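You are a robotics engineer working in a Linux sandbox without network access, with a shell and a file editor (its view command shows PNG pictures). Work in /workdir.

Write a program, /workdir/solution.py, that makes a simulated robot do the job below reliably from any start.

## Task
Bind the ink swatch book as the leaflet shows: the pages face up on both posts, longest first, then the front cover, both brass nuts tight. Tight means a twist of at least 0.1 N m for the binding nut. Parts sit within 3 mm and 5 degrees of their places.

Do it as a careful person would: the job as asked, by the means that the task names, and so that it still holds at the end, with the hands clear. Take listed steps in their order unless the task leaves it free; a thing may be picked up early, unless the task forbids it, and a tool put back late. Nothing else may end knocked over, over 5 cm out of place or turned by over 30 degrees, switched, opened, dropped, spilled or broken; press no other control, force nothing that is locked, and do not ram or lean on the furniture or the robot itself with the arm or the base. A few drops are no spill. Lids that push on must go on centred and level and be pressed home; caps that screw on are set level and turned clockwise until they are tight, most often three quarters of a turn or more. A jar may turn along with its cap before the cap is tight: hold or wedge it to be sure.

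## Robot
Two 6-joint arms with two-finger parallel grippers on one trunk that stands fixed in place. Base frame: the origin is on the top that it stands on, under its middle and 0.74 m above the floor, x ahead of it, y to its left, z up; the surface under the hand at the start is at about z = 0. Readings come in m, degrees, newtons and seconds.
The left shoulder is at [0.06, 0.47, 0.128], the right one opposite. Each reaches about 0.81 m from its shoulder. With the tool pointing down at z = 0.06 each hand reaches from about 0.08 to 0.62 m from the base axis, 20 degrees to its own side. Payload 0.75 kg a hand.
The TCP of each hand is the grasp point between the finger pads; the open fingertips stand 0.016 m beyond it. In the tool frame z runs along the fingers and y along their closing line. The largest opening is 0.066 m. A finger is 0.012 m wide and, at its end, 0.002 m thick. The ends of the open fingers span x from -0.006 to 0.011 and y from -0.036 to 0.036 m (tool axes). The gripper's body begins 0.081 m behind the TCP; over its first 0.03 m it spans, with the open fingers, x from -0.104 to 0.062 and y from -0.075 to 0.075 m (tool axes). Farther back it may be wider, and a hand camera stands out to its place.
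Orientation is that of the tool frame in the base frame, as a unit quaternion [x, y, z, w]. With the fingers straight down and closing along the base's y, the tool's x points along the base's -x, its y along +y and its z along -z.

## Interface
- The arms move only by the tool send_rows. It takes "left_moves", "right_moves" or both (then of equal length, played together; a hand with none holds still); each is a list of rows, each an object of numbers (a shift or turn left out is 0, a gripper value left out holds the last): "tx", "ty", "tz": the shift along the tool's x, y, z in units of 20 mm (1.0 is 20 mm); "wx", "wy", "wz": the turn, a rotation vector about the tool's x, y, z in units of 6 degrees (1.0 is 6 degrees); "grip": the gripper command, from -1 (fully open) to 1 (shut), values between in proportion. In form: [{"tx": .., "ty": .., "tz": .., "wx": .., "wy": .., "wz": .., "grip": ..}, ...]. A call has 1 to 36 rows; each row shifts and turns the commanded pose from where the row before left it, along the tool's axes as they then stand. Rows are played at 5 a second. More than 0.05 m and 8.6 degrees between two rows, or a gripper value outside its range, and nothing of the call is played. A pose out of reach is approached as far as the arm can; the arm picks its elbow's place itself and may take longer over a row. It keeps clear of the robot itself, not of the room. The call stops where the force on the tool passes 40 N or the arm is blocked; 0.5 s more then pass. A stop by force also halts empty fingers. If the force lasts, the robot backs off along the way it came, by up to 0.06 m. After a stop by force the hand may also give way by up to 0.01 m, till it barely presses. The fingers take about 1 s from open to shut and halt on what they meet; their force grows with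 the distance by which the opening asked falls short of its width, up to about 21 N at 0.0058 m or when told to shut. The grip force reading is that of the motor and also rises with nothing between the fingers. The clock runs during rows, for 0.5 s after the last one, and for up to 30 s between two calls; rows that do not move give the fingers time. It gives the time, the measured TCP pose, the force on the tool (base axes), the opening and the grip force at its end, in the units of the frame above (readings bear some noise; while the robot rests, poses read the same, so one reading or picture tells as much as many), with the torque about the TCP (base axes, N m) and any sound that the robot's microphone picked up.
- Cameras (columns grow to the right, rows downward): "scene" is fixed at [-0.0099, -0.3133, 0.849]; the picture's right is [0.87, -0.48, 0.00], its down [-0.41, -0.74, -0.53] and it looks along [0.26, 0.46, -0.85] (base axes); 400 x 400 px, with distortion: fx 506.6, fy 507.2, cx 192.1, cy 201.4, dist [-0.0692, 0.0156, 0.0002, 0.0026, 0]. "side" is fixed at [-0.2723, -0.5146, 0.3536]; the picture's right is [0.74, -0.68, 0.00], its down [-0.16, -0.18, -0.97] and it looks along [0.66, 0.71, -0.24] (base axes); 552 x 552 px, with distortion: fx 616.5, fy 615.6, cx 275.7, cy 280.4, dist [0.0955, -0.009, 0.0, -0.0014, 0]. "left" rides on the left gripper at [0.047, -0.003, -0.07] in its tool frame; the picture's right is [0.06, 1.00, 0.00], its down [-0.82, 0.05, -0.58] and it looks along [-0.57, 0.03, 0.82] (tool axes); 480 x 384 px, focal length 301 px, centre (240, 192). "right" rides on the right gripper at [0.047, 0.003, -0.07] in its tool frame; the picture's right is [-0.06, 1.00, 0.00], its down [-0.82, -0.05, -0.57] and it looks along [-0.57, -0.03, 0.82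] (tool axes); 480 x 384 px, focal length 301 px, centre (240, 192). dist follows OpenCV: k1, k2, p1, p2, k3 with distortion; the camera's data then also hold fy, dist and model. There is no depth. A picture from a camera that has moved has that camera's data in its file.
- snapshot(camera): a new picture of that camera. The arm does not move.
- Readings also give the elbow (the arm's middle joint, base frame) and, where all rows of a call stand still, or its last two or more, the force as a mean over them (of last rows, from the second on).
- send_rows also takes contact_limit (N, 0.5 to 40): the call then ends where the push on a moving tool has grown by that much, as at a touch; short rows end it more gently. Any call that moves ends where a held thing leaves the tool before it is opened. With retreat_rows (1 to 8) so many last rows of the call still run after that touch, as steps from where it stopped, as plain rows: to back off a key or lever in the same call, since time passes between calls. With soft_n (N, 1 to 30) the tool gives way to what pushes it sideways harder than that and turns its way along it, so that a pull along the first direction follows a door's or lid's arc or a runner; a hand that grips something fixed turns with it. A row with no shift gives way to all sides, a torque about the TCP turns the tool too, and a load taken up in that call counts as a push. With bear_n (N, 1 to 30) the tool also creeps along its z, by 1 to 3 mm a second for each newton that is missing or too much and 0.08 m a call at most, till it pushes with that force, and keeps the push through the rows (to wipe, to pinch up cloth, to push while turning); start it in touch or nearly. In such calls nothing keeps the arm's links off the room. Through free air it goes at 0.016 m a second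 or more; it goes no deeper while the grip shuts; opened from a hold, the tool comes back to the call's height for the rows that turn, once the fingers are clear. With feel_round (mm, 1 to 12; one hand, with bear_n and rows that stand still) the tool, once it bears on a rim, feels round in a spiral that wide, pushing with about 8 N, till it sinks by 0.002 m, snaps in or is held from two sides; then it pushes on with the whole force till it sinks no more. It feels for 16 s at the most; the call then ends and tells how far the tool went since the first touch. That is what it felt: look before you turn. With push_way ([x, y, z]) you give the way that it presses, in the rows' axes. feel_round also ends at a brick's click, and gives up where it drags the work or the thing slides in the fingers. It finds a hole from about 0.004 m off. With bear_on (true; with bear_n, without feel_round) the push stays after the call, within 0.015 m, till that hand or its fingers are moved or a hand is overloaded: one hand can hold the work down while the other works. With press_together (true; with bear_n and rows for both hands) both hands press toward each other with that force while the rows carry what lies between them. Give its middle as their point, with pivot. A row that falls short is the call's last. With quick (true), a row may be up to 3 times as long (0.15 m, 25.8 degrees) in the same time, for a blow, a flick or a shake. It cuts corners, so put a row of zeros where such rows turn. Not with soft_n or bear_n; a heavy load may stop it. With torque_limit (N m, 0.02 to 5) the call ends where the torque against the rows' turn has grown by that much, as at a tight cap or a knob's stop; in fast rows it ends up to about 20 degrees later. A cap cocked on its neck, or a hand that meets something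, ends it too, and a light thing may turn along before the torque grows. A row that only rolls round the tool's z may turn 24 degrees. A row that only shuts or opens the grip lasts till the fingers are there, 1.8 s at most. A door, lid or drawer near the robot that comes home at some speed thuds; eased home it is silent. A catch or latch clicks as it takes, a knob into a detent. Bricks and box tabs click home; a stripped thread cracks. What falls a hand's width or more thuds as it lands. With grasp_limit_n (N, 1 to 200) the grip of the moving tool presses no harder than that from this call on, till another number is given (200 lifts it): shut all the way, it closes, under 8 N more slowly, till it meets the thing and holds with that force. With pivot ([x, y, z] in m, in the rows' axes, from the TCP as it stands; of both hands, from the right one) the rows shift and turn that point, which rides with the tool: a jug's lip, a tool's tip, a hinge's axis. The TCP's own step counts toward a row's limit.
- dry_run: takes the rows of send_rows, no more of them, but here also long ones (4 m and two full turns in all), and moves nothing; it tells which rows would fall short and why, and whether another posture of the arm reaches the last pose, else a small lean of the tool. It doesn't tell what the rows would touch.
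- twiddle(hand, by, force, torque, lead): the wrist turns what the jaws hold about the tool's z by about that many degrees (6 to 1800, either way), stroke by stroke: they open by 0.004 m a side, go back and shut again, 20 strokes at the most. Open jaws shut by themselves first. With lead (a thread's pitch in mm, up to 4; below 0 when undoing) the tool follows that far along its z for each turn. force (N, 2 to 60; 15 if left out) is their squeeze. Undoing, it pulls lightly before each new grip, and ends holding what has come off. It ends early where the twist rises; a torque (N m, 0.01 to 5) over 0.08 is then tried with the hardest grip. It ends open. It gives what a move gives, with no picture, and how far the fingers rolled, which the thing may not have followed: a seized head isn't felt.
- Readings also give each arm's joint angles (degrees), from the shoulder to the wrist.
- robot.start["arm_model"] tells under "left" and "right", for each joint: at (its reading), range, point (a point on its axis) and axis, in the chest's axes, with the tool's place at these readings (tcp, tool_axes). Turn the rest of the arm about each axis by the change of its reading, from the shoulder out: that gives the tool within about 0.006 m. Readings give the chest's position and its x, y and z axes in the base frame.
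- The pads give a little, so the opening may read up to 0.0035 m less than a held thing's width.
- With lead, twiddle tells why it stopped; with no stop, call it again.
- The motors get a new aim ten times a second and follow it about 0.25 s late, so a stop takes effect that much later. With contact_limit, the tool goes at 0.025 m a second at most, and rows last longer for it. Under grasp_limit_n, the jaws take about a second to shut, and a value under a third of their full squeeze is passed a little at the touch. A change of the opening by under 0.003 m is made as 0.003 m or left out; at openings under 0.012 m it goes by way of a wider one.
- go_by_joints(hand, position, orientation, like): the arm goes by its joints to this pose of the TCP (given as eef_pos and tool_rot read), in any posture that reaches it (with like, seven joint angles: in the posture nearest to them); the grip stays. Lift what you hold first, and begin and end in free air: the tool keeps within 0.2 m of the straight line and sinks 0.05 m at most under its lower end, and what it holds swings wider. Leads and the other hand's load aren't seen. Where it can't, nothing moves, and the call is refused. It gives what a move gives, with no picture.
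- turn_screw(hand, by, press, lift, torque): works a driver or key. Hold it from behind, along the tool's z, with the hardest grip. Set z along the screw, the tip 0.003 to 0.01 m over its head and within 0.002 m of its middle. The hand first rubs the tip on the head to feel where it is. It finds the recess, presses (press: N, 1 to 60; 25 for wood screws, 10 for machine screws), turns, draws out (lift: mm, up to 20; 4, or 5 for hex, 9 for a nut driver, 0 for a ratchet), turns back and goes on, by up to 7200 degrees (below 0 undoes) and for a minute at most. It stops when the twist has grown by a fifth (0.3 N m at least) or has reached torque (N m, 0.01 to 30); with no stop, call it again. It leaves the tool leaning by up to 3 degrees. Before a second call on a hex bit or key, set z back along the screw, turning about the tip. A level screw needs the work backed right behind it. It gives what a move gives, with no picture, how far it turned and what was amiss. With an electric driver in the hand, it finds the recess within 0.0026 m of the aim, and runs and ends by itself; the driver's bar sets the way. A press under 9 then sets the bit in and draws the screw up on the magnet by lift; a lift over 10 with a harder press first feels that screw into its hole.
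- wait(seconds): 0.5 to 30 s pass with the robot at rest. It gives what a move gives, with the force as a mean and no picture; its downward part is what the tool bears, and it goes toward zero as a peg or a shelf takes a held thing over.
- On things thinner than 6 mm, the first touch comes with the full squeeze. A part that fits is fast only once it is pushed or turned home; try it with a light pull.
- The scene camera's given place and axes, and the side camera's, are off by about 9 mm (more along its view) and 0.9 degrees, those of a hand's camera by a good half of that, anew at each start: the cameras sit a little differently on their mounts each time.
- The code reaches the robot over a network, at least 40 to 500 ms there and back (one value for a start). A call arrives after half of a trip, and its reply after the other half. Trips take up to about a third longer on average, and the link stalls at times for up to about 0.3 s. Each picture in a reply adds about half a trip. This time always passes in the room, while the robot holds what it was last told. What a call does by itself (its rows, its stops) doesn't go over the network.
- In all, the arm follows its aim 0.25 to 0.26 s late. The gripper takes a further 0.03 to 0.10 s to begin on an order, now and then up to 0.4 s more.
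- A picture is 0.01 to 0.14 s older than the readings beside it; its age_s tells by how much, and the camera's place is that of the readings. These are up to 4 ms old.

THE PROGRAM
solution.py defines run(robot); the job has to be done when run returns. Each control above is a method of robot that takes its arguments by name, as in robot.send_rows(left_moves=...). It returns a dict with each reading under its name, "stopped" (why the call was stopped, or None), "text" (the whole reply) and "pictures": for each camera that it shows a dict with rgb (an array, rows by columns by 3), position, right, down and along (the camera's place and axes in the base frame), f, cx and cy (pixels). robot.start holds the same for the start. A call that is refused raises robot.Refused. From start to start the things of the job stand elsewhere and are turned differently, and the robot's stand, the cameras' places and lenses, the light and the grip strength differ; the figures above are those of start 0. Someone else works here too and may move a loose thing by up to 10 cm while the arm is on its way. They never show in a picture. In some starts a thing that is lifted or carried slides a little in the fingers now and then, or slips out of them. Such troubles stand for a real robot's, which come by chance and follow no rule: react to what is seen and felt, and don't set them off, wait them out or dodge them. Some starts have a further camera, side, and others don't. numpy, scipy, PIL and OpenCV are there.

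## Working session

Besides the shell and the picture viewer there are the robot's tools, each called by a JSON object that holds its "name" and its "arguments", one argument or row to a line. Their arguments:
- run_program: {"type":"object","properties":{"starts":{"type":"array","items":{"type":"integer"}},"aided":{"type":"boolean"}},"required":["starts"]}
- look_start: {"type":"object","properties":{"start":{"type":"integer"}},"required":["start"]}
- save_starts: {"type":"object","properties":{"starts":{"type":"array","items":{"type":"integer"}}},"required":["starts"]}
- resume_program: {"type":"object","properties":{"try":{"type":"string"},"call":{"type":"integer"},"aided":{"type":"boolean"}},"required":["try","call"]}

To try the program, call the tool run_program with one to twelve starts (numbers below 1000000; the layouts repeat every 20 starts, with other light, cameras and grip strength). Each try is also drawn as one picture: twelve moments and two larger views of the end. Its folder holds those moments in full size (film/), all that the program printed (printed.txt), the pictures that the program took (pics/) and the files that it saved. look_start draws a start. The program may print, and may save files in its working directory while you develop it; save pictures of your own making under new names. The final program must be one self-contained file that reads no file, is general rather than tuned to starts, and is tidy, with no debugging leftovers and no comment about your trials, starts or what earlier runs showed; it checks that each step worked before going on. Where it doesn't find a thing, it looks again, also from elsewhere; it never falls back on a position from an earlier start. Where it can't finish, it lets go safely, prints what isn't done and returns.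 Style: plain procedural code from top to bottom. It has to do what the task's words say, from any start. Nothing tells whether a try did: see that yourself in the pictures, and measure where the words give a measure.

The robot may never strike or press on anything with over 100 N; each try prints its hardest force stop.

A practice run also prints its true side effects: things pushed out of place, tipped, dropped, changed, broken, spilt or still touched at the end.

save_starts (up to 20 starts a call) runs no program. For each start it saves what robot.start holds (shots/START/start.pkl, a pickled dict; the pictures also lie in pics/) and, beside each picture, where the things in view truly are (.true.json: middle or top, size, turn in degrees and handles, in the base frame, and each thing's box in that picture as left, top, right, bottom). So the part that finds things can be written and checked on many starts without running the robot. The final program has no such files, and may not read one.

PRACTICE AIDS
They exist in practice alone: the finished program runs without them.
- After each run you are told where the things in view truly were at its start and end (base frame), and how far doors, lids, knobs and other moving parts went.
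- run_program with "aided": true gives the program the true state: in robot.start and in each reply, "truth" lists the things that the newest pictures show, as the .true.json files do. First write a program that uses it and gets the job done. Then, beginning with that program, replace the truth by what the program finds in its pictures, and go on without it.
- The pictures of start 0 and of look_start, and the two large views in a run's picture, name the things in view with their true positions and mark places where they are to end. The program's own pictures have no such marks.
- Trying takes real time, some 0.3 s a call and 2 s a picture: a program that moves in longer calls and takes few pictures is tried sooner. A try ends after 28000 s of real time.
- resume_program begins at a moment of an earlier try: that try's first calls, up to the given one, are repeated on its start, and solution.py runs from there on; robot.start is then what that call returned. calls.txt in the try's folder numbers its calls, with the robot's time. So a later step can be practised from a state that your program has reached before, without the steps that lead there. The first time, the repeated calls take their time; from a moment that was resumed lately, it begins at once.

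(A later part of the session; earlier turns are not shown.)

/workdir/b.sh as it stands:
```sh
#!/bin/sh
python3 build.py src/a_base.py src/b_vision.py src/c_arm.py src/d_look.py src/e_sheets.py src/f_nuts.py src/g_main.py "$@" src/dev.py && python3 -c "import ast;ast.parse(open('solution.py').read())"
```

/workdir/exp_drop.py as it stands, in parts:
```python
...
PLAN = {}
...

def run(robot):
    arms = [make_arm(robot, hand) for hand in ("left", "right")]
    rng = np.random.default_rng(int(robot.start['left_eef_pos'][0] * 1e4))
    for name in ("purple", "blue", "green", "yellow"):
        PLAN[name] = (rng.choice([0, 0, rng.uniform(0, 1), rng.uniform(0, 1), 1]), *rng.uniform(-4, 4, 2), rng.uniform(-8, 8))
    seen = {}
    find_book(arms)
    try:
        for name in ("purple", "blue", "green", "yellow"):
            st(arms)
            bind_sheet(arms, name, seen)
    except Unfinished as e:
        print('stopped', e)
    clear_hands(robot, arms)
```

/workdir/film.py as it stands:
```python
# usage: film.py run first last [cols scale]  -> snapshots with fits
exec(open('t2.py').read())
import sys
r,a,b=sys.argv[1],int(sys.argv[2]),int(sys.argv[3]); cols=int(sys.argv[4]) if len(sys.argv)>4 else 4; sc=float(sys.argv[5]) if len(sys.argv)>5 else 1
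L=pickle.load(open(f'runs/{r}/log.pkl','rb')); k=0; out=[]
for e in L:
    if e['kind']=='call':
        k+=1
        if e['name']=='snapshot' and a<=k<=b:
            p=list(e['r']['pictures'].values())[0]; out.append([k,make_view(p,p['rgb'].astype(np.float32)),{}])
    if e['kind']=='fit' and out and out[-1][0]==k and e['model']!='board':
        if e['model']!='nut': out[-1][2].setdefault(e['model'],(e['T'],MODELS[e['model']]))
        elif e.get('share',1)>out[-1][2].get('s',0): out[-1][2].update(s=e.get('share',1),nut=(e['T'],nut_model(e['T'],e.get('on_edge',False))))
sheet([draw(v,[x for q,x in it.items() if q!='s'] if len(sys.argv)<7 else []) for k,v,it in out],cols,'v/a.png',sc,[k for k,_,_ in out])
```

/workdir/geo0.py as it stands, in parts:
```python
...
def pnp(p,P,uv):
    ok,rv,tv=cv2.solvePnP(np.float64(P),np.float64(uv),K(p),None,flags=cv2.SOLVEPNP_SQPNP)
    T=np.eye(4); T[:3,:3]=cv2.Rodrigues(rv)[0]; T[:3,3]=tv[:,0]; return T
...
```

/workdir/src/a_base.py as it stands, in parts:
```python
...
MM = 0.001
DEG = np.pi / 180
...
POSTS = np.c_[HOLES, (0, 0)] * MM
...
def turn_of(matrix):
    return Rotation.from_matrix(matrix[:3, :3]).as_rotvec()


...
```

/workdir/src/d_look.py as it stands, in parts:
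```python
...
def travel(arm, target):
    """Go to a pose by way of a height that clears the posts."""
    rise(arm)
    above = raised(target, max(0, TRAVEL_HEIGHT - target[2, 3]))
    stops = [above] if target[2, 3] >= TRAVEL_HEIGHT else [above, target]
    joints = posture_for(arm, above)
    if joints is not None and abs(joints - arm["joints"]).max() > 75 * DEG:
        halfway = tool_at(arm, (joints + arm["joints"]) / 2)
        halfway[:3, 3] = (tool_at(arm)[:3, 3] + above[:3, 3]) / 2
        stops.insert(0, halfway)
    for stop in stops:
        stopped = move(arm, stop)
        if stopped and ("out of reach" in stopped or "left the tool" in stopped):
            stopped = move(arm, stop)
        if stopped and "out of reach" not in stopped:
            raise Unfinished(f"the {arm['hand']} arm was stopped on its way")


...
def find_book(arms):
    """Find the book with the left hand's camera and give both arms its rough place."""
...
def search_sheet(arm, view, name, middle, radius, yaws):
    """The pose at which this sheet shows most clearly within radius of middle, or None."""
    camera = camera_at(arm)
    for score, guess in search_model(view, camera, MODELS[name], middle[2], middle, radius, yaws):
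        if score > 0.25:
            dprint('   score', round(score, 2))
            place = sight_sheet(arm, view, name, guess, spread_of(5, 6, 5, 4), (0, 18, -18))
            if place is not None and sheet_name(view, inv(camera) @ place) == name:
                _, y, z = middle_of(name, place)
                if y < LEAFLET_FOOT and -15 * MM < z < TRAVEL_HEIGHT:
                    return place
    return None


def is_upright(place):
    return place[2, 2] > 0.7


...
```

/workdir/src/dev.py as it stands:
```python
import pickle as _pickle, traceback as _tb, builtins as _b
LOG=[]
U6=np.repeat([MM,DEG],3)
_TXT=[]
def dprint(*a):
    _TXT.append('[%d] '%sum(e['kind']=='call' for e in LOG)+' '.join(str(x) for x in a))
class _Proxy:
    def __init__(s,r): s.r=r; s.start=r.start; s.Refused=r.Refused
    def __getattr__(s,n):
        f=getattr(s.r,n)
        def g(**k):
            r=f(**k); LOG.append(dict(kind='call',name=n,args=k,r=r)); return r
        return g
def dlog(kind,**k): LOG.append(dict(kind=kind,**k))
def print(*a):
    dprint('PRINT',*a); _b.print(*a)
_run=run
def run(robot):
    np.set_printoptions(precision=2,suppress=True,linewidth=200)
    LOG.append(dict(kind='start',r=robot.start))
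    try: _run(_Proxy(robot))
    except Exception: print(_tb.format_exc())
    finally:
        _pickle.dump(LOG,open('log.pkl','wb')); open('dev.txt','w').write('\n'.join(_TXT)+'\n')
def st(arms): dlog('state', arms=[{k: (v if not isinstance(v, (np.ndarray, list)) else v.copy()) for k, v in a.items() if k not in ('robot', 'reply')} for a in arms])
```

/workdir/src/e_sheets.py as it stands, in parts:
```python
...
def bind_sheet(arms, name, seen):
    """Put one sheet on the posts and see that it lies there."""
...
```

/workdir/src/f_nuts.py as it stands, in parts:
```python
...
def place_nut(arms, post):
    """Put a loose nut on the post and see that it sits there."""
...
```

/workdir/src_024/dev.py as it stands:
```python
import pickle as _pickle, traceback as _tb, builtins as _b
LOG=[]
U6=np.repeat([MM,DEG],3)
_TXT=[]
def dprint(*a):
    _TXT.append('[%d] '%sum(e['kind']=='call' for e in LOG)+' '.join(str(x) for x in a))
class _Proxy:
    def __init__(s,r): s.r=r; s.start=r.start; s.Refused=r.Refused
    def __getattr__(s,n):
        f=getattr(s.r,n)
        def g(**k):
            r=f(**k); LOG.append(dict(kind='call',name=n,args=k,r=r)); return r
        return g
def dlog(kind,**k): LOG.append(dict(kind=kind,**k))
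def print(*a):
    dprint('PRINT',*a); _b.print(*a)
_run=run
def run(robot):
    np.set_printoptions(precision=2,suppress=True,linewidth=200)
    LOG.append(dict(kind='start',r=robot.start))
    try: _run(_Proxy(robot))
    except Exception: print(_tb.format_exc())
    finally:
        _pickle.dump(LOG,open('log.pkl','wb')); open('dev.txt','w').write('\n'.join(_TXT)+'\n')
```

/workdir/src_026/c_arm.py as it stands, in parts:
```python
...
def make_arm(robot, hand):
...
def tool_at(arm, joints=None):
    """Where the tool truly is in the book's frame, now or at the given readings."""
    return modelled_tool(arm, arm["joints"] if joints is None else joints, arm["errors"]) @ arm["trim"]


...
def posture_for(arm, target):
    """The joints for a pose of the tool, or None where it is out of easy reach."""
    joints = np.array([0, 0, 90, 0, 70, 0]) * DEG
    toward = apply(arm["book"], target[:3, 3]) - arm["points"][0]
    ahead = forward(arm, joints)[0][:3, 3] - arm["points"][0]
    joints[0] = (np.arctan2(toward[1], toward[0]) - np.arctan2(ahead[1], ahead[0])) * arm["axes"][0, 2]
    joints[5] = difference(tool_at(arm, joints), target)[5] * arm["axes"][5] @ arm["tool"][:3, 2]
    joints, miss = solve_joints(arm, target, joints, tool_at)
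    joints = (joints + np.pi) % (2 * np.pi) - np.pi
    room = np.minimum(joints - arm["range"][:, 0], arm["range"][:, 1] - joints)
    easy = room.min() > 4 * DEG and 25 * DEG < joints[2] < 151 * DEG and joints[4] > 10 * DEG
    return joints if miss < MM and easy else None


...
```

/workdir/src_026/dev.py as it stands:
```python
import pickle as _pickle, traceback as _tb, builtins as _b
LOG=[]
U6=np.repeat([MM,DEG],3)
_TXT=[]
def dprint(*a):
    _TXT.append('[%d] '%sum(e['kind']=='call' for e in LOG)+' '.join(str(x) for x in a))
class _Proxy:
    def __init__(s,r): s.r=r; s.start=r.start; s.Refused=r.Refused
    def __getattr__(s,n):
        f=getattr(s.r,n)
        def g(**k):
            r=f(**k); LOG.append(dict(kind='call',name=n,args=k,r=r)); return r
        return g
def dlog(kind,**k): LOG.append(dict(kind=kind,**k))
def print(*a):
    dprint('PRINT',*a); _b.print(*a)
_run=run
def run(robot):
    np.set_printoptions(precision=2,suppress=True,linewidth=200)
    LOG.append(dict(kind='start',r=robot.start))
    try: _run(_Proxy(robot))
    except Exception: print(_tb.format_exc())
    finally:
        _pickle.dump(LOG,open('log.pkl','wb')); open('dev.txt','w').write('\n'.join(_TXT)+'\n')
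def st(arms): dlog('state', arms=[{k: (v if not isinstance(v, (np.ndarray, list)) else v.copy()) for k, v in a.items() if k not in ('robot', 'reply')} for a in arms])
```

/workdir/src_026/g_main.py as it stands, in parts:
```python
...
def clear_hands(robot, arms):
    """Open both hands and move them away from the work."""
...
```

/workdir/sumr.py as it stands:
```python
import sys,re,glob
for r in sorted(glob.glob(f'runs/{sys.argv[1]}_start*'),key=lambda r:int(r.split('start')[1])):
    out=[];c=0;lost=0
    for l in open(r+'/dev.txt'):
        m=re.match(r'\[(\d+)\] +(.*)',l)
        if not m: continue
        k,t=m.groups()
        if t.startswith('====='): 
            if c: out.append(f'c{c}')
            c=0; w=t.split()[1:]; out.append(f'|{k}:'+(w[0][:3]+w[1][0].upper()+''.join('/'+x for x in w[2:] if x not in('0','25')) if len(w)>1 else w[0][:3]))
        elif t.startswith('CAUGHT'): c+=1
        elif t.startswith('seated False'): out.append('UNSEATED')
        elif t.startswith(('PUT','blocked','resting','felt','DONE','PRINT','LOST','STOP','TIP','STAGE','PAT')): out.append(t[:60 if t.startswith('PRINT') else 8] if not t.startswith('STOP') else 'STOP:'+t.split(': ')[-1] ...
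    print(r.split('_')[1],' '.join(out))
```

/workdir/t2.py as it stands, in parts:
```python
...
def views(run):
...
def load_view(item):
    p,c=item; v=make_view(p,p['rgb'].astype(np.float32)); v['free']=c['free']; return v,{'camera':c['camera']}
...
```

```bash
cd /workdir && python3 sumr.py 030; grep STAGE runs/030*/dev.txt | sed 's/np.float64//g' | awk '{printf "%s %s %.2f | ", $1,$3,substr($4,3)} END{print ""}' | sed 's/runs.030_start//g; s/.dev.txt//g'; grep -v "see\|score\|grid" runs/030_start2/dev.txt | tail -22 | cut -c1-140; python3 film.py 030_start2 55 115 6 0.6
```

```text
start0 |21:purL STOP:the_held_thing_left_th STAGE pu |38:purL c1 |86:bluL/10 STAGE bl |105:bluL/10 |144:greL STAGE gr |165:greL c1 |212:yelL STAGE ye |231:yelL/28
start2 |21:purR STAGE pu |67:purL/41 |77:purL/38 |87:purL/-20/39 PRINT stopped the purple was not found
start3 |21:purL/23 STAGE pu |38:purL/23 |82:bluL/27 STAGE bl |108:bluL/2 |119:bluL c1 |167:greL/23 STAGE gr |199:greL/28 |235:yelL/24 STAGE ye |251:yelL/24
start4 |21:purR/26 STAGE pu |53:purR |103:bluL/24 STAGE bl |120:bluL/26 c1 |160:greR/27 STAGE gr |180:greL/26 resting c2 |232:yelL/24 STAGE ye |248:yelL/24
start5 |22:purR STAGE pu |72:purL/34 resting STOP:STOP_out_of_reach STOP:STOP_out_of_reach STOP:STOP_out_of_reach STOP:STOP_out_of_reach STOP:STOP_out_of_reach STOP:STOP_out_of_reach STOP:STOP_out_of_reach STOP:STOP_out_of_reach STOP:STOP_out_of_reach STOP:STOP_out_of_reach STOP:STOP_out_of_reach STOP:STOP_out_of_reach STOP:STOP_out_of_reach STOP:STOP_out_of_reach STOP:STOP_out_of_reach STOP:STOP_out_of_reach STOP:STOP_out_of_reach STOP:STOP_out_of_reach STOP:STOP_out_of_reach STOP:STOP_out_of_reach STOP:STOP_out_of_reach STOP:STOP_out_of_reach STOP:STOP_out_of_reach STOP:STOP_out_of_reach STOP:STOP_out_of_reach STOP:STOP_out_of_reach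 STOP:STOP_out_of_reach STOP:STOP_out_of_reach STOP:STOP_out_of_reach STOP:STOP_out_of_reach STOP:STOP_out_of_reach STOP:STOP_out_of_reach STOP:STOP_out_of_reach STOP:STOP_out_of_reach STOP:STOP_out_of_reach STOP:STOP_out_of_reach STOP:STOP_out_of_reach STOP:STOP_out_of_reach STOP:STOP_out_of_reach STOP:STOP_out_of_reach STOP:STOP_out_of_reach STOP:STOP_out_of_reach STOP:STOP_out_of_reach STOP:STOP_out_of_reach STOP:STOP_out_of_reach STOP:STOP_out_of_reach STOP:STOP_out_of_reach STOP:STOP_out_of_reach STOP:STOP_out_of_reach STOP:STOP_out_of_reach STOP:STOP_out_of_reach STOP:STOP_out_of_reach STOP:STOP_out_of_reach STOP:STOP_out_of_reach STOP:STOP_out_of_reach STOP:STOP_out_of_reach STOP:STOP_out_of_reach STOP:STOP_out_of_reach STOP:STOP_out_of_reach STOP:STOP_out_of_reach STOP:STOP_out_of_reach STOP:STOP_out_of_reach STOP:STOP_out_of_reach STOP:STOP_out_of_reach STOP:STOP_out_of_reach STOP:STOP_out_of_reach PUT BACK STOP:STOP_out_of_reach STOP:STOP_out_of_reach STOP:STOP_out_of_reach STOP:STOP_out_of_reach |226:purL/39 STOP:STOP_out_of_reach STOP:STOP_out_of_reach STOP:STOP_out_of_reach STOP:STOP_out_of_reach resting STOP:STOP_out_of_reach STOP:STOP_out_of_reach STOP:STOP_out_of_reach STOP:STOP_out_of_reach STOP:STOP_out_of_reach STOP:STOP_out_of_reach STOP:STOP_out_of_reach STOP:STOP_out_of_reach STOP:STOP_out_of_reach STOP:STOP_out_of_reach STOP:STOP_out_of_reach STOP:STOP_out_of_reach STOP:STOP_out_of_reach STOP:STOP_out_of_reach STOP:STOP_out_of_reach STOP:STOP_out_of_reach STOP:STOP_out_of_reach STOP:STOP_out_of_reach STOP:STOP_out_of_reach STOP:STOP_out_of_reach STOP:STOP_out_of_reach STOP:STOP_out_of_reach STOP:STOP_out_of_reach STOP:STOP_out_of_reach STOP:STOP_out_of_reach STOP:STOP_out_of_reach STOP:STOP_out_of_reach STOP:STOP_out_of_reach STOP:STOP_out_of_reach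 STOP:STOP_out_of_reach STOP:STOP_out_of_reach STOP:STOP_out_of_reach STOP:STOP_out_of_reach STOP:STOP_out_of_reach STOP:STOP_out_of_reach STOP:STOP_out_of_reach STOP:STOP_out_of_reach STOP:STOP_out_of_reach STOP:STOP_out_of_reach STOP:STOP_out_of_reach STOP:STOP_out_of_reach STOP:STOP_out_of_reach STOP:STOP_out_of_reach STOP:STOP_out_of_reach STOP:STOP_out_of_reach STOP:STOP_out_of_reach STOP:STOP_out_of_reach STOP:STOP_out_of_reach STOP:STOP_out_of_reach STOP:STOP_out_of_reach STOP:STOP_out_of_reach STOP:STOP_out_of_reach STOP:STOP_out_of_reach STOP:STOP_out_of_reach STOP:STOP_out_of_reach STOP:STOP_out_of_reach STOP:STOP_out_of_reach STOP:STOP_out_of_reach STOP:STOP_out_of_reach STOP:STOP_out_of_reach STOP:STOP_out_of_reach STOP:STOP_out_of_reach STOP:STOP_out_of_reach STOP:STOP_out_of_reach STOP:STOP_out_of_reach STOP:STOP_out_of_reach PUT BACK STOP:STOP_out_of_reach STOP:STOP_out_of_reach STOP:STOP_out_of_reach STOP:STOP_out_of_reach |377:purL/-20/40 STOP:STOP_out_of_reach STOP:STOP_out_of_reach STOP:STOP_out_of_reach STOP:STOP_out_of_reach resting STOP:STOP_out_of_reach STOP:STOP_out_of_reach STOP:STOP_out_of_reach STOP:STOP_out_of_reach STOP:STOP_out_of_reach STOP:STOP_out_of_reach STOP:STOP_out_of_reach STOP:STOP_out_of_reach STOP:STOP_out_of_reach STOP:STOP_out_of_reach STOP:STOP_out_of_reach STOP:STOP_out_of_reach STOP:STOP_out_of_reach STOP:STOP_out_of_reach STOP:STOP_out_of_reach STOP:STOP_out_of_reach STOP:STOP_out_of_reach STOP:STOP_out_of_reach STOP:STOP_out_of_reach STOP:STOP_out_of_reach STOP:STOP_out_of_reach STOP:STOP_out_of_reach STOP:STOP_out_of_reach STOP:STOP_out_of_reach STOP:STOP_out_of_reach STOP:STOP_out_of_reach STOP:STOP_out_of_reach STOP:STOP_out_of_reach STOP:STOP_out_of_reach STOP:STOP_out_of_reach STOP:STOP_out_of_reach STOP:STOP_out_of_reach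 STOP:STOP_out_of_reach STOP:STOP_out_of_reach STOP:STOP_out_of_reach STOP:STOP_out_of_reach STOP:STOP_out_of_reach STOP:STOP_out_of_reach STOP:STOP_out_of_reach STOP:STOP_out_of_reach STOP:STOP_out_of_reach STOP:STOP_out_of_reach STOP:STOP_out_of_reach STOP:STOP_out_of_reach STOP:STOP_out_of_reach STOP:STOP_out_of_reach STOP:STOP_out_of_reach STOP:STOP_out_of_reach STOP:STOP_out_of_reach STOP:STOP_out_of_reach STOP:STOP_out_of_reach STOP:STOP_out_of_reach STOP:STOP_out_of_reach STOP:STOP_out_of_reach STOP:STOP_out_of_reach STOP:STOP_out_of_reach STOP:STOP_out_of_reach STOP:STOP_out_of_reach STOP:STOP_out_of_reach STOP:STOP_out_of_reach STOP:STOP_out_of_reach STOP:STOP_out_of_reach STOP:STOP_out_of_reach STOP:STOP_out_of_reach STOP:STOP_out_of_reach STOP:STOP_out_of_reach PUT BACK STOP:STOP_out_of_reach STOP:STOP_out_of_reach STOP:STOP_out_of_reach STOP:STOP_out_of_reach STOP:STOP_out_of_reach STOP:STOP_out_of_reach STOP:STOP_out_of_reach STOP:STOP_out_of_reach STOP:STOP_out_of_reach STOP:STOP_out_of_reach STOP:STOP_out_of_reach STOP:STOP_out_of_reach STOP:STOP_out_of_reach STOP:STOP_out_of_reach STOP:STOP_out_of_reach STOP:STOP_out_of_reach |543:purL/20/42 STOP:STOP_out_of_reach STOP:STOP_out_of_reach STOP:STOP_out_of_reach STOP:STOP_out_of_reach STOP:STOP_out_of_reach STOP:STOP_out_of_reach STOP:STOP_out_of_reach STOP:STOP_out_of_reach STOP:STOP_out_of_reach STOP:STOP_out_of_reach STOP:STOP_out_of_reach STOP:STOP_out_of_reach STOP:STOP_out_of_reach STOP:STOP_out_of_reach STOP:STOP_out_of_reach STOP:STOP_out_of_reach STOP:STOP_out_of_reach STOP:STOP_out_of_reach STOP:STOP_out_of_reach STOP:STOP_out_of_reach STOP:STOP_out_of_reach STOP:STOP_out_of_reach STOP:STOP_out_of_reach STOP:STOP_out_of_reach STOP:STOP_out_of_reach STOP:STOP_out_of_reach STOP:STOP_out_of_reach STOP:STOP_out_of_reach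 STOP:STOP_out_of_reach STOP:STOP_out_of_reach STOP:STOP_out_of_reach STOP:STOP_out_of_reach STOP:STOP_out_of_reach STOP:STOP_out_of_reach STOP:STOP_out_of_reach STOP:STOP_out_of_reach STOP:STOP_out_of_reach STOP:STOP_out_of_reach STOP:STOP_out_of_reach STOP:STOP_out_of_reach STOP:STOP_out_of_reach STOP:STOP_out_of_reach PRINT stopped the purple was not found STOP:STOP_out_of_reach STOP:STOP_out_of_reach
start7 |21:purR STAGE pu |54:purR/24 |107:bluL STAGE bl |124:bluL c2 |172:greR/26 STAGE gr |190:greR/24 |227:yelL/24 STAGE ye |244:yelL/24
0:[35] purple 0.04 | 0:[101] blue 0.00 | 0:[162] green 0.00 | 0:[226] yellow 1.00 | 2:[50] purple 1.00 | 3:[35] purple 0.00 | 3:[96] blue 1.00 | 3:[184] green 1.00 | 3:[248] yellow 0.00 | 4:[50] purple 0.00 | 4:[117] blue 0.00 | 4:[175] green 1.00 | 4:[245] yellow 0.00 | 5:[53] purple 0.88 | 7:[51] purple 0.00 | 7:[121] blue 0.00 | 7:[187] green 0.00 | 7:[241] yellow 0.00 | 
[21] FOUND green [226.79 154.9   14.18] 1.3148437492334828 0.814450309737338
[21] FOUND pink [234.79 -36.31  13.58] -2.157095445262516 0.5306259903777402
[21] ===== purple right 0 25
[24] right jig 62 1.0 154 0.9 [ 3.26 -9.71 -6.81  0.29  1.2  -2.61]
[26] right jig 39 1.0 104 0.88 [-4.29 -0.98  0.4   0.7  -0.04 -0.4 ]
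[28] right jig 37 1.0 104 0.72 [-2.04 -1.05 -0.14  0.16 -0.03 -0.16]
[30] right jig 36 1.0 132 0.69 [-0.32  0.3  -0.08 -0.06 -0.1   0.1 ]
[32] right jig 44 0.98 94 0.96 [ 0.34 -0.06 -0.2   0.03 -0.01  0.07]
[34] right jig 31 1.0 80 0.57 [ 0.13 -0.01 -0.3   0.17  0.04 -0.03]
[36] right jig 31 1.0 80 0.87 [-0.13  0.09  0.07  0.03 -0.04 -0.01]
[36] fingers 1.0 [-0.7  -0.22  0.34] [-0.04  0.49 -0.25]
[36] ERR off [-0.   -0.32  0.03  0.4  -0.15 -2.85] seat [0.01 0.   0.01] [-0.21 -0.05 -0.01] sag [-0.28 -0.3  -0.48 -0.72]
[45]   grasp miss [-0.4   0.37  0.34]
[46]   gap 0.0514
[50] STAGE purple (np.float64(1.0), np.float64(-0.4565720948844092), np.float64(1.625745660027036), 1.777514529542806)
[67] FOUND purple [ 0.2   3.24 15.72] -0.4132418227408423 39.04449825943091
[67] ===== purple left 0 41
[77] FOUND purple [ 2.14  2.7  19.51] 0.33892099673742987 37.40229474233896
[77] ===== purple left 0 38
[87] FOUND purple [ 0.9   3.08 16.63] -0.11420992523996602 38.37358240644773
[87] ===== purple left -20 39
[113] PRINT stopped the purple was not found
```

View /workdir/v/a.png

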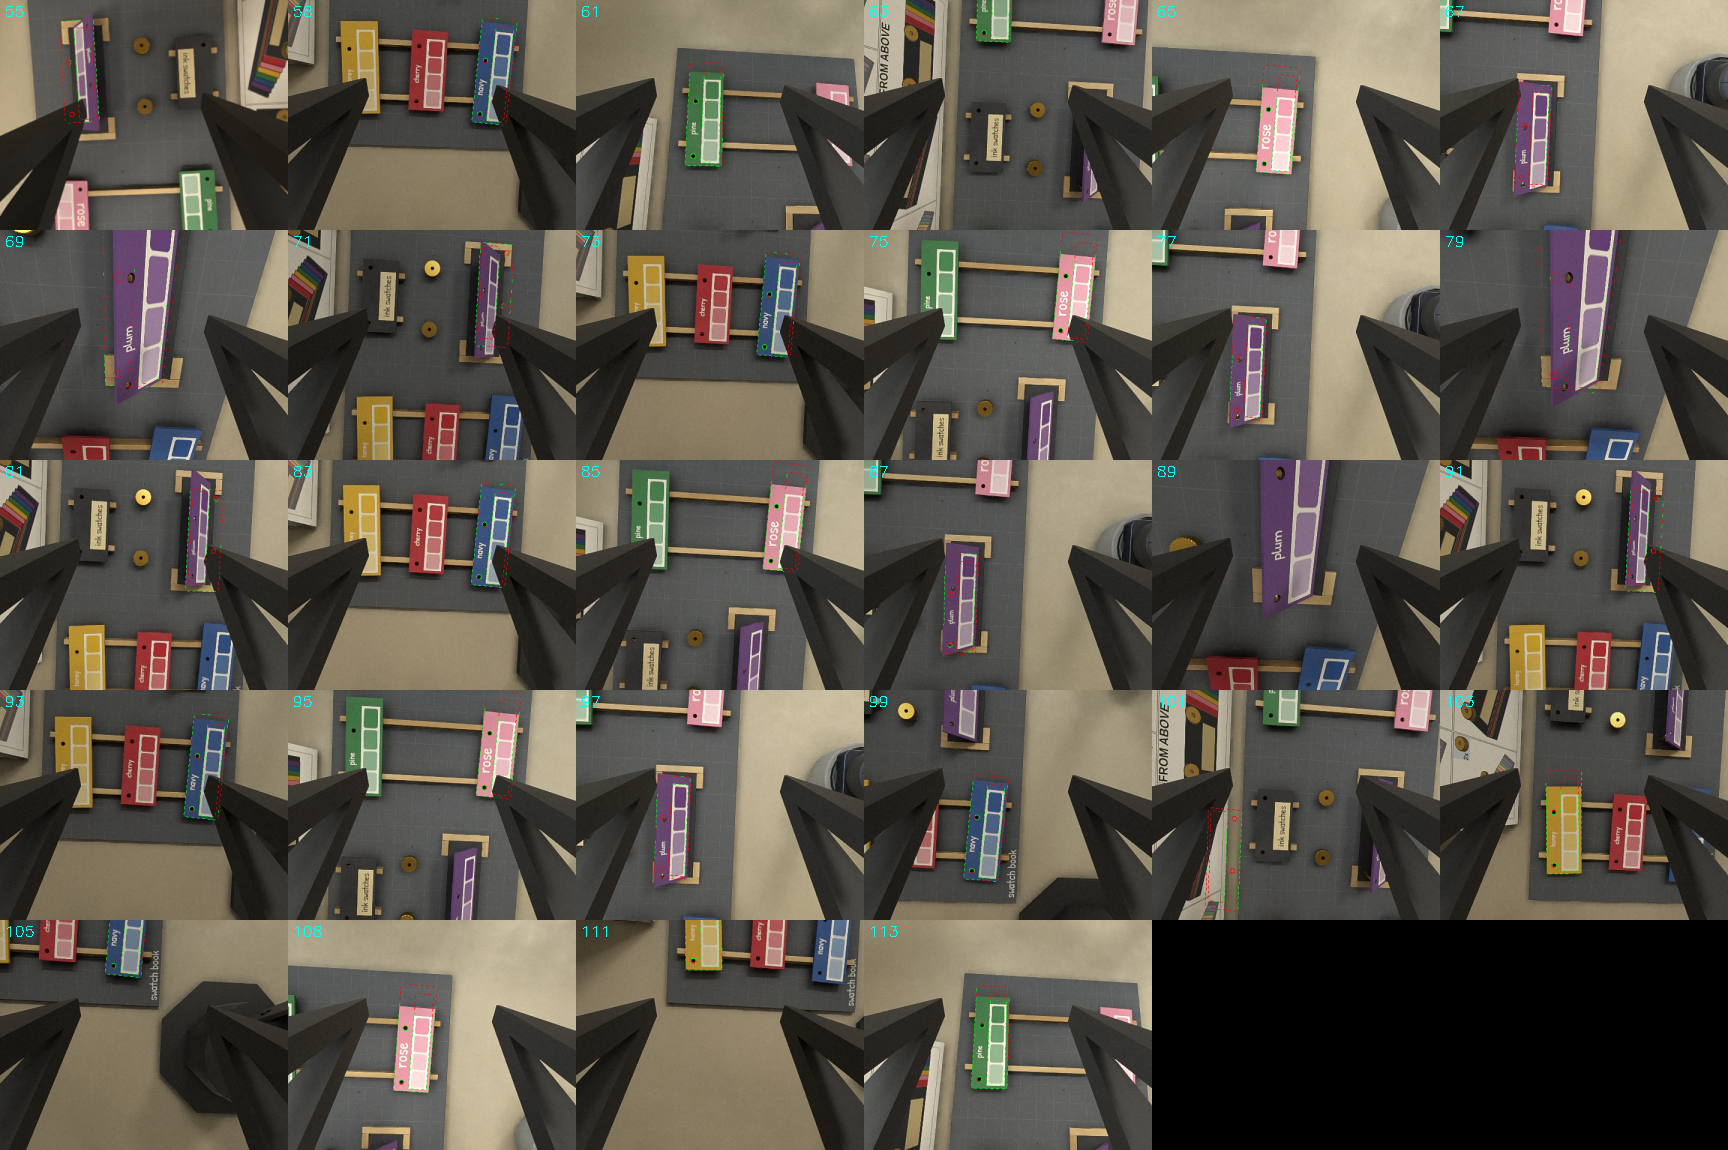

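```bash
cd /workdir && cat c40.py; python3 - <<'EOF'
import pickle
L=[e for e in pickle.load(open('runs/030_start5/log.pkl','rb')) if e['kind']=='call']
for k in list(range(72,100))+[120,200,224,590,604,606]:
    e=L[k-1]
    if e['name']=='send_rows':
        r=e['r']; t=r['text']; i=t.find('out of reach')
        print(k,len(e['args'].get('left_moves',[])),r['left_eef_pos'],r['left_joint angles'],r['left_ft_force'],r['left_finger_gap'],t[max(0,i-60):i+120].replace('\n',' ') if i>0 and k<92 else i>0)
EOF
grep -v "see\|score\|grid" runs/030_start5/dev.txt | awk -F'[][]' '$2>=60 && $2<=100' | cut -c1-140
```

```text
exec(open('t2.py').read())
import sys
r,a,b=sys.argv[1],int(sys.argv[2]),int(sys.argv[3])
L=pickle.load(open(f'runs/{r}/log.pkl','rb')); k=0
for e in L:
    if e['kind']=='call':
        k+=1
        if a<=k<=b and e['name']=='send_rows':
            h='left' if 'left_moves' in e['args'] else 'right'; R=e['r']
            print(k,h[0],len(e['args'][h+'_moves']),np.array(R[h+'_eef_pos'])*1000,np.array(R[h+'_joint angles'])[JOINTS],R[h+'_ft_force'],str(R['stopped'])[:80], R['text'].split('clock')[0][:int(sys.argv[4]) if len(sys.argv)>4 else 0].replace('\n',' '))
73 0 [0.2778, 0.4142, 0.1976] [-2.9, -25.8, 0.0, 123.1, 19.6, 84.8, 85.2] [0.8, -0.7, -0.1] 0.066 False
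74 0 [0.2778, 0.4142, 0.1976] [-2.9, -25.8, 0.0, 123.1, 19.6, 84.8, 85.2] [0.2, 0.2, 0.5] 0.066 False
75 22 [0.2703, 0.2053, 0.1365] [47.0, 1.0, 0.0, 107.0, 7.9, 75.9, 44.5] [-3.3, 3.8, -1.8] 0.066 False
76 22 [0.26, -0.0011, 0.0719] [69.1, 44.6, 0.0, 51.6, -5.4, 95.3, -21.0] [-2.7, 9.1, -0.9] 0.066 False
77 2 [0.2583, -0.0006, 0.0704] [69.1, 44.2, 0.0, 52.7, -5.0, 94.5, -21.4] [3.4, -9.6, 0.3] 0.066 False
79 21 [0.254, 0.0117, 0.0789] [76.8, 32.2, 0.0, 75.2, -25.7, 76.0, -93.6] [2.2, -8.0, -0.4] 0.066 False
80 23 [0.2492, 0.021, 0.0863] [81.6, 21.7, 0.0, 97.4, -47.2, 55.8, -167.9] [1.2, -6.0, -1.3] 0.066 False
81 7 [0.2511, 0.0214, 0.0594] [81.4, 24.4, 0.0, 98.9, -49.5, 53.0, -164.6] [-0.6, -0.9, 1.7] 0.066 False
83 4 [0.2507, 0.0215, 0.0461] [81.3, 25.3, 0.0, 100.4, -51.3, 50.6, -161.0] [0.4, -1.7, 2.1] 0.066 False
84 3 [0.2506, 0.0217, 0.0408] [81.4, 25.9, 0.0, 100.9, -52.5, 50.0, -159.7] [0.9, -1.2, 0.7] 0.066 False
86 2 [0.2503, 0.0212, 0.0405] [81.5, 26.0, 0.0, 101.0, -52.9, 50.0, -159.3] [-1.0, 1.3, 5.3] 0.0658 False
87 2 [0.2502, 0.0212, 0.0403] [81.5, 26.0, 0.0, 101.0, -52.9, 50.0, -159.3] [-1.7, 2.1, 7.5] 0.0655 False
88 2 [0.2502, 0.0211, 0.0402] [81.4, 26.0, 0.0, 100.8, -52.2, 49.9, -159.9] [0.5, 1.3, 2.7] 0.0655 False
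89 1 [0.2495, 0.0203, 0.0399] [81.4, 26.0, 0.0, 100.8, -52.0, 49.6, -160.0] [0.0, 0.3, 2.0] 0.0513 False
90 5 [0.2485, 0.0207, 0.0723] [81.4, 22.5, 0.0, 99.1, -48.5, 53.0, -165.1] [0.3, 0.1, -3.2] 0.0513 False
92 36 [0.2473, 0.0214, 0.0734] [81.2, 21.4, 0.0, 100.6, -48.8, 50.9, -174.8] [0.9, -6.2, -1.5] 0.0513 True
93 36 [0.2484, 0.0255, 0.0762] [81.1, 20.3, 0.0, 102.0, -49.8, 50.2, -175.4] [1.0, -4.8, -1.6] 0.0513 True
94 11 [0.2515, 0.0276, 0.0848] [80.4, 18.9, 0.0, 102.4, -49.1, 49.8, -175.4] [0.6, -5.8, -0.5] 0.0513 True
95 10 [0.2506, 0.0284, 0.0915] [80.3, 17.7, 0.0, 102.7, -48.3, 49.5, -175.3] [0.8, -6.9, -1.2] 0.0513 True
96 10 [0.2494, 0.0299, 0.0939] [80.1, 16.9, 0.0, 103.0, -47.2, 49.1, -175.3] [-0.1, -4.2, -1.7] 0.0513 True
97 10 [0.2499, 0.0305, 0.0954] [79.7, 16.4, 0.0, 103.2, -46.2, 48.5, -175.3] [0.8, -5.0, -0.4] 0.0513 True
99 7 [0.249, 0.0307, 0.0993] [79.7, 15.8, 0.0, 103.3, -45.8, 48.5, -175.1] [0.3, -6.1, -2.4] 0.0513 True
224 13 [0.2515, 0.0314, 0.0946] [80.7, 16.3, 0.0, 105.7, -53.6, 47.5, -175.4] [1.1, -5.9, -0.9] 0.066 True
590 26 [0.3115, 0.1496, 0.1533] [51.0, -11.0, 0.0, 128.1, -174.5, -18.8, -157.7] [-0.5, -0.6, -2.6] 0.066 True
604 4 [0.3416, 0.3926, 0.2038] [43.1, -37.2, 0.0, 160.7, 69.5, -46.8, -123.1] [-0.6, 3.9, -1.5] 0.066 False
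606 8 [0.2994, 0.4195, 0.1993] [15.6, -24.1, 0.0, 119.5, 175.4, -80.7, -93.9] [1.8, -0.7, -0.9] 0.066 True
[72] FOUND purple [26.62 -6.52 15.23] 2.3857978003480014 31.14300873488627
[72] ===== purple left 0 34
[86]   grasp miss [0.04 0.7  2.45]
[87]   grasp miss [0.04 0.6  2.25]
[87]   resting
[89]   gap 0.0513
[92] STOP out of reach
[93] STOP out of reach
[94] STOP out of reach
[95] STOP out of reach
[96] STOP out of reach
[97] STOP out of reach
[98]   holes [ 19.65  -2.61  88.55  19.18 -11.23  88.14] rel 6.0 [0.8, -5.0, -0.4]
[99] STOP out of reach
[100]   holes [ 19.36  -3.83  91.84  18.95 -11.91  92.24] rel 6.0 [0.3, -6.1, -2.4]
```

```bash
cd /workdir && python3 - <<'EOF'
p='src/d_look.py'; s=open(p).read()
old=s[s.index("    joints = posture_for(arm, above)\n"):s.index("    for stop in stops:")]
new='''    joints = posture_for(arm, above)
    if joints is not None:
        count = int(abs(joints - arm["joints"]).max() / (80 * DEG)) + 1
        for share in np.arange(count - 1, 0, -1) / count:
            stops.insert(0, tool_at(arm, (1 - share) * arm["joints"] + share * joints))
            stops[0][:3, 3] = (1 - share) * tool_at(arm)[:3, 3] + share * above[:3, 3]
'''
s=s.replace(old,new).replace('"""Go to a pose by way of a height that clears the posts."""','"""Go to a pose by way of a height that clears the posts, turning the way that the joints allow."""')
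s=s.replace('(0, 18, -18))','(0, 18, -18, 40, -40))')
open(p,'w').write(s)
p='src/c_arm.py'; s=open(p).read()
s=s.replace("easy = room.min() > 4 * DEG and 25 * DEG < joints[2] < 151 * DEG and joints[4] > 10 * DEG","easy = (room > np.array([4, 4, 4, 4, 4, 12]) * DEG).all() and 25 < joints[2] / DEG < 151 and joints[4] > 10 * DEG")
open(p,'w').write(s)
s=open('sumr.py').read()
s=s.replace("    print(r.split('_')[1],' '.join(out))","    print(r.split('_')[1],' '.join(o for i,o in enumerate(out) if not(i and o==out[i-1])).replace('PRINT The book is bound and both nuts are tight.','OK')[:600])")
open('sumr.py','w').write(s)
EOF
cat > c54.py <<'EOF'
exec(open('t2.py').read())
V=views('030_start2')
for k in (55,63,67,69,71,77,79,81,87,89,91,97):
    v,arm=load_view(V[k]); t=time.time()
    if k in (69,79,89): p=search_sheet(arm,v,'purple',np.array([78,3,17])*MM,.025,np.arange(-12,13,3)*DEG)
    else: p=search_sheet(arm,v,'purple',np.array([80,90 if k in(55,63,71,81,91) else -60,9])*MM,.14,np.arange(0,360,4)*DEG)
    print(k,None if p is None else (p[:3,3]/MM,turn_of(p)/DEG),round(time.time()-t,1))
EOF
python3 c54.py
```

```text
55 None 1.0
63 None 1.1
67 (array([-0.01,  1.39, 24.35]), array([41.17,  0.49, -0.19])) 0.3
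69 (array([-4.89,  1.19, 16.7 ]), array([39.6 , -3.48,  1.94])) 0.2
71 None 1.0
77 (array([ 2.14,  2.7 , 19.51]), array([37.24,  3.46, -0.8 ])) 0.4
79 (array([-0.37,  1.38, 22.95]), array([41.97, -0.06, -0.02])) 0.2
81 None 1.1
87 (array([ 0.9 ,  3.08, 16.63]), array([38.37, -0.01, -0.12])) 0.7
89 None 0.0
91 None 1.1
97 (array([ 0.15,  0.99, 23.47]), array([41.05, -0.08, -0.18])) 0.4
```

```bash
cd /workdir && python3 - <<'EOF'
s=open('exp_drop.py').read()
s=s[:s.index('def run(robot)')]+'''
_grips_on = grips_on
FORCE = {}


def grips_on(arm, name, place, shift):
    if name == "nut" and is_upright(place) and FORCE:
        return _grips_on(arm, name, place, shift or FORCE['shift'])[FORCE['skip']:]
    return _grips_on(arm, name, place, shift)


def run(robot):
    arms = [make_arm(robot, hand) for hand in ("left", "right")]
    rng = np.random.default_rng(int(robot.start['left_eef_pos'][0] * 1e4) + 1)
    PLAN["purple"] = (rng.uniform(0.85, 1), *rng.uniform(-2, 2, 2), rng.uniform(-3, 3))
    seen = {}
    find_book(arms)
    try:
        for post in POSTS if 0 else ():
            pass
        try:
            bind_sheet(arms, "purple", seen)
        except Unfinished as e:
            print('stopped', e)
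        for post, shift, skip in zip(POSTS, (0, rng.choice([80, 40, 120])), (rng.integers(1, 4), 0)):
            FORCE.update(shift=shift, skip=skip)
            dprint('STAGE', shift, skip)
            place_nut(arms, post)
    except Unfinished as e:
        print('stopped', e)
    clear_hands(robot, arms)
'''
open('exp_drop2.py','w').write(s)
EOF
./b.sh exp_drop2.py
```

```text
(no output)
```

{"name": "run_program", "arguments": {
  "starts": [2,5,3,1]
}}

```text
start 2: the program ran to its end; ended at 426 s after 230 calls; force stops 0; side effects: none; picture: runs/031_start2/film.png
truly, at the start (base frame, m): purple swatch page middle [0.318, -0.135, 0.017], turned -88.0 degrees; blue swatch page middle [0.22, 0.295, 0.017], turned -93.0 degrees; green swatch page middle [0.416, -0.135, 0.017], turned -89.0 degrees; yellow swatch page middle [0.416, 0.295, 0.017], turned -87.0 degrees; pink swatch page middle [0.22, -0.135, 0.017], turned -92.0 degrees; red swatch page middle [0.318, 0.295, 0.017], turned -91.0 degrees; front cover middle [0.418, 0.08, 0.017], turned -90.0 degrees; binding nut middle [0.343, 0.125, 0.012], turned 90.0 degrees; binding nut middle [0.343, 0.035, 0.012], turned 90.0 degrees; grey project board middle [0.318, 0.08, 0.008], turned -90.0 degrees; back cover middle [0.258, 0.08, 0.023], turned -90.0 degrees; swatch book leaflet middle [0.586, 0.08, 0.133], turned -90.0 degrees
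truly, at the end (base frame, m): purple swatch page middle [0.243, 0.067, 0.012], turned -99.0 degrees; blue swatch page middle [0.22, 0.295, 0.017], turned -93.0 degrees; green swatch page middle [0.416, -0.135, 0.017], turned -89.0 degrees; yellow swatch page middle [0.416, 0.295, 0.017], turned -87.0 degrees; pink swatch page middle [0.22, -0.135, 0.017], turned -92.0 degrees; red swatch page middle [0.318, 0.295, 0.017], turned -91.0 degrees; front cover middle [0.418, 0.08, 0.017], turned -90.0 degrees; binding nut middle [0.273, 0.149, 0.042], turned 89.0 degrees; binding nut middle [0.273, 0.069, 0.042], turned 90.0 degrees; grey project board middle [0.318, 0.08, 0.008], turned -90.0 degrees; back cover middle [0.258, 0.08, 0.023], turned -90.0 degrees; swatch book leaflet middle [0.586, 0.08, 0.133], turned -90.0 degrees
stopped the purple sheet could not be put on the posts

start 5: the program ran to its end; ended at 281 s after 180 calls; force stops 0; side effects: none; picture: runs/031_start5/film.png
truly, at the start (base frame, m): purple swatch page middle [0.318, -0.185, 0.017], turned -88.0 degrees; blue swatch page middle [0.22, 0.245, 0.017], turned -93.0 degrees; green swatch page middle [0.416, -0.185, 0.017], turned -89.0 degrees; yellow swatch page middle [0.416, 0.245, 0.017], turned -87.0 degrees; pink swatch page middle [0.22, -0.185, 0.017], turned -92.0 degrees; red swatch page middle [0.318, 0.245, 0.017], turned -91.0 degrees; front cover middle [0.418, 0.03, 0.017], turned -90.0 degrees; binding nut middle [0.343, 0.075, 0.012], turned 90.0 degrees; binding nut middle [0.356, 0.01, 0.012], turned 154.0 degrees; grey project board middle [0.318, 0.03, 0.008], turned -90.0 degrees; back cover middle [0.258, 0.03, 0.023], turned -90.0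 degrees; swatch book leaflet middle [0.586, 0.03, 0.133], turned -90.0 degrees
truly, at the end (base frame, m): purple swatch page middle [0.259, 0.033, 0.012], turned -90.0 degrees; blue swatch page middle [0.22, 0.245, 0.017], turned -93.0 degrees; green swatch page middle [0.416, -0.185, 0.017], turned -89.0 degrees; yellow swatch page middle [0.416, 0.245, 0.017], turned -87.0 degrees; pink swatch page middle [0.22, -0.185, 0.017], turned -92.0 degrees; red swatch page middle [0.318, 0.245, 0.017], turned -91.0 degrees; front cover middle [0.418, 0.03, 0.017], turned -90.0 degrees; binding nut middle [0.273, 0.099, 0.042], turned 88.0 degrees; binding nut middle [0.273, 0.019, 0.042], turned 154.0 degrees; back cover middle [0.258, 0.03, 0.023], turned -90.0 degrees; grey project board middle [0.318, 0.03, 0.008], turned -90.0 degrees

start 3: the program ran to its end; ended at 345 s after 210 calls; force stops 0; side effects: none; picture: runs/031_start3/film.png
truly, at the start (base frame, m): purple swatch page middle [0.368, -0.035, 0.017], turned -88.0 degrees; blue swatch page middle [0.27, 0.395, 0.017], turned -93.0 degrees; green swatch page middle [0.466, -0.035, 0.017], turned -89.0 degrees; yellow swatch page middle [0.466, 0.395, 0.017], turned -87.0 degrees; pink swatch page middle [0.27, -0.035, 0.017], turned -92.0 degrees; red swatch page middle [0.368, 0.395, 0.017], turned -91.0 degrees; front cover middle [0.468, 0.18, 0.017], turned -90.0 degrees; binding nut middle [0.393, 0.225, 0.012], turned 90.0 degrees; binding nut middle [0.392, 0.145, 0.012], turned 75.0 degrees; back cover middle [0.308, 0.18, 0.023], turned -90.0 degrees; grey project board middle [0.368, 0.18, 0.008], turned -90.0 degrees; swatch book leaflet middle [0.636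, 0.18, 0.133], turned -90.0 degrees
truly, at the end (base frame, m): purple swatch page middle [0.309, 0.185, 0.012], turned -90.0 degrees; blue swatch page middle [0.271, 0.395, 0.017], turned -93.0 degrees; green swatch page middle [0.468, -0.035, 0.017], turned -89.0 degrees; yellow swatch page middle [0.467, 0.395, 0.017], turned -87.0 degrees; pink swatch page middle [0.272, -0.035, 0.017], turned -92.0 degrees; red swatch page middle [0.369, 0.395, 0.017], turned -91.0 degrees; front cover middle [0.469, 0.18, 0.017], turned -90.0 degrees; binding nut middle [0.324, 0.249, 0.042], turned 92.0 degrees; binding nut middle [0.324, 0.169, 0.042], turned 76.0 degrees; back cover middle [0.309, 0.18, 0.023], turned -90.0 degrees; grey project board middle [0.369, 0.18, 0.008], turned -90.0 degrees

start 1: the program ran to its end; ended at 489 s after 253 calls; force stops 0; side effects: none; picture: runs/031_start1/film.png
truly, at the start (base frame, m): purple swatch page middle [0.318, -0.085, 0.017], turned -88.0 degrees; blue swatch page middle [0.22, 0.345, 0.017], turned -93.0 degrees; green swatch page middle [0.416, -0.085, 0.017], turned -89.0 degrees; yellow swatch page middle [0.416, 0.345, 0.017], turned -87.0 degrees; pink swatch page middle [0.22, -0.085, 0.017], turned -92.0 degrees; red swatch page middle [0.318, 0.345, 0.017], turned -91.0 degrees; front cover middle [0.418, 0.13, 0.017], turned -90.0 degrees; binding nut middle [0.343, 0.175, 0.012], turned 90.0 degrees; binding nut middle [0.342, 0.077, 0.012], turned -166.0 degrees; grey project board middle [0.318, 0.13, 0.008], turned -90.0 degrees; swatch book leaflet middle [0.582, 0.151, 0.133], turned -90.0 degrees; back cover middle [0.258, 0.13, 0.023], turned -90.0 degrees
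truly, at the end (base frame, m): purple swatch page middle [0.257, 0.135, 0.012], turned -91.0 degrees; blue swatch page middle [0.22, 0.345, 0.017], turned -93.0 degrees; green swatch page middle [0.416, -0.085, 0.017], turned -89.0 degrees; yellow swatch page middle [0.416, 0.345, 0.017], turned -87.0 degrees; pink swatch page middle [0.22, -0.085, 0.017], turned -92.0 degrees; red swatch page middle [0.318, 0.345, 0.017], turned -91.0 degrees; front cover middle [0.418, 0.13, 0.017], turned -90.0 degrees; binding nut middle [0.273, 0.199, 0.042], turned 89.0 degrees; binding nut middle [0.273, 0.119, 0.042], turned -160.0 degrees; back cover middle [0.258, 0.13, 0.023], turned -90.0 degrees; grey project board middle [0.318, 0.13, 0.008], turned -90.0 degrees; swatch book leaflet middle [0.582, 0.151, 0.133], turned -90.0 degrees
```

```bash
cd /workdir && python3 sumr.py 031; grep -v "see\|score\|grid\|jig" runs/031_start2/dev.txt | awk -F'[][]' '$2>=50 && $2<=170' | cut -c1-130 | head -50; python3 film.py 031_start2 55 170 8 0.45
```

```text
start1 |21:purL/24 STAGE pu |50:purL/35 |63:purL/36 |76:purL/-20/36 |89:purL/20/36 |102:purL/36 |115:purL/-30/32 resting STAGE 0  c1 |170:nutL STAGE 12 c1 |209:nutL |219:nutL
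start2 |20:purR STAGE pu |66:purL/41 |78:purL/47 |88:purL/-20/41 |100:purL/20/41 |112:purL/42 |124:purL/-30/48 |134:purL/30/41 PRINT stopped the purple sheet could not be put on the posts STAGE 0  |148:nutL STAGE 40 |180:nutL
start3 |20:purL/23 STAGE pu |49:purL/43 |64:purL/43 resting STAGE 0  c4 |132:nutL STAGE 12 |163:nutL
start5 |20:purR STAGE pu |72:purL/31 resting STAGE 0  |119:nutL STAGE 40 |150:nutL
[66] FOUND purple [10.    8.71  2.77] -2.3926479102009357 40.38348277285499
[66] ===== purple left 0 41
[78] FOUND purple [18.34  3.89 24.89] -2.4024182064075448 46.57841820064511
[78] ===== purple left 0 47
[88] FOUND purple [9.17 9.   2.19] -2.4906906390870525 40.14749578845931
[88] ===== purple left -20 41
[100] FOUND purple [9.42 9.33 2.37] -2.500347186124405 40.257752098939804
[100] ===== purple left 20 41
[112] FOUND purple [9.36 9.26 2.24] -2.5798375442028196 40.456230227971226
[112] ===== purple left 0 42
[124] FOUND purple [18.29  3.53 25.12] -2.375169770280068 46.95681089335704
[124] ===== purple left -30 48
[134] FOUND purple [9.25 9.13 2.76] -2.381009254783172 40.22851992573736
[134] ===== purple left 30 41
[146] FOUND purple [9.58 8.93 2.61] -2.3910401736744937 40.317454012682056
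[146] PRINT stopped the purple sheet could not be put on the posts
[146] STAGE 0 1
[148]    lies [126.03  83.91   0.  ] [0.93 0.83 0.69] [0. 0. 1.]
[148]    lies [36.13 84.04  0.  ] [1.   1.   0.52] [-0.  0.  1.]
[148]    lies [-95.94 150.47   0.  ] [0.38 0.43 0.5 ] [ 0.07 -1.   -0.  ]
[148]    lies [-102.75   49.08    0.  ] [0.4  0.45 0.4 ] [0. 0. 1.]
[148] FOUND nut [36.3  83.9   8.39] 1.8000256024703696e-05 0.085695141860958
[148] ===== nut left 0 25
[151]    lies [37.   85.22  0.  ] [0.94 0.94 0.  ] [-0. -0.  1.]
[158]   grasp miss [-0.19 -0.88 -1.02]
[159]   grasp miss [-0.36 -0.07 -1.6 ]
[160]   grasp miss [-0.36  0.68  1.75]
[162]   gap 0.0229
[167]   nut 0 [-1.9  -2.   14.91] [ 2.3  -0.03  8.62] [0.0, -0.8, 1.7]
[169]   nut 0 [-2.65 -0.48  9.62] [ 2.26 -0.04  8.67] [-1.1, -0.1, 2.0]
```

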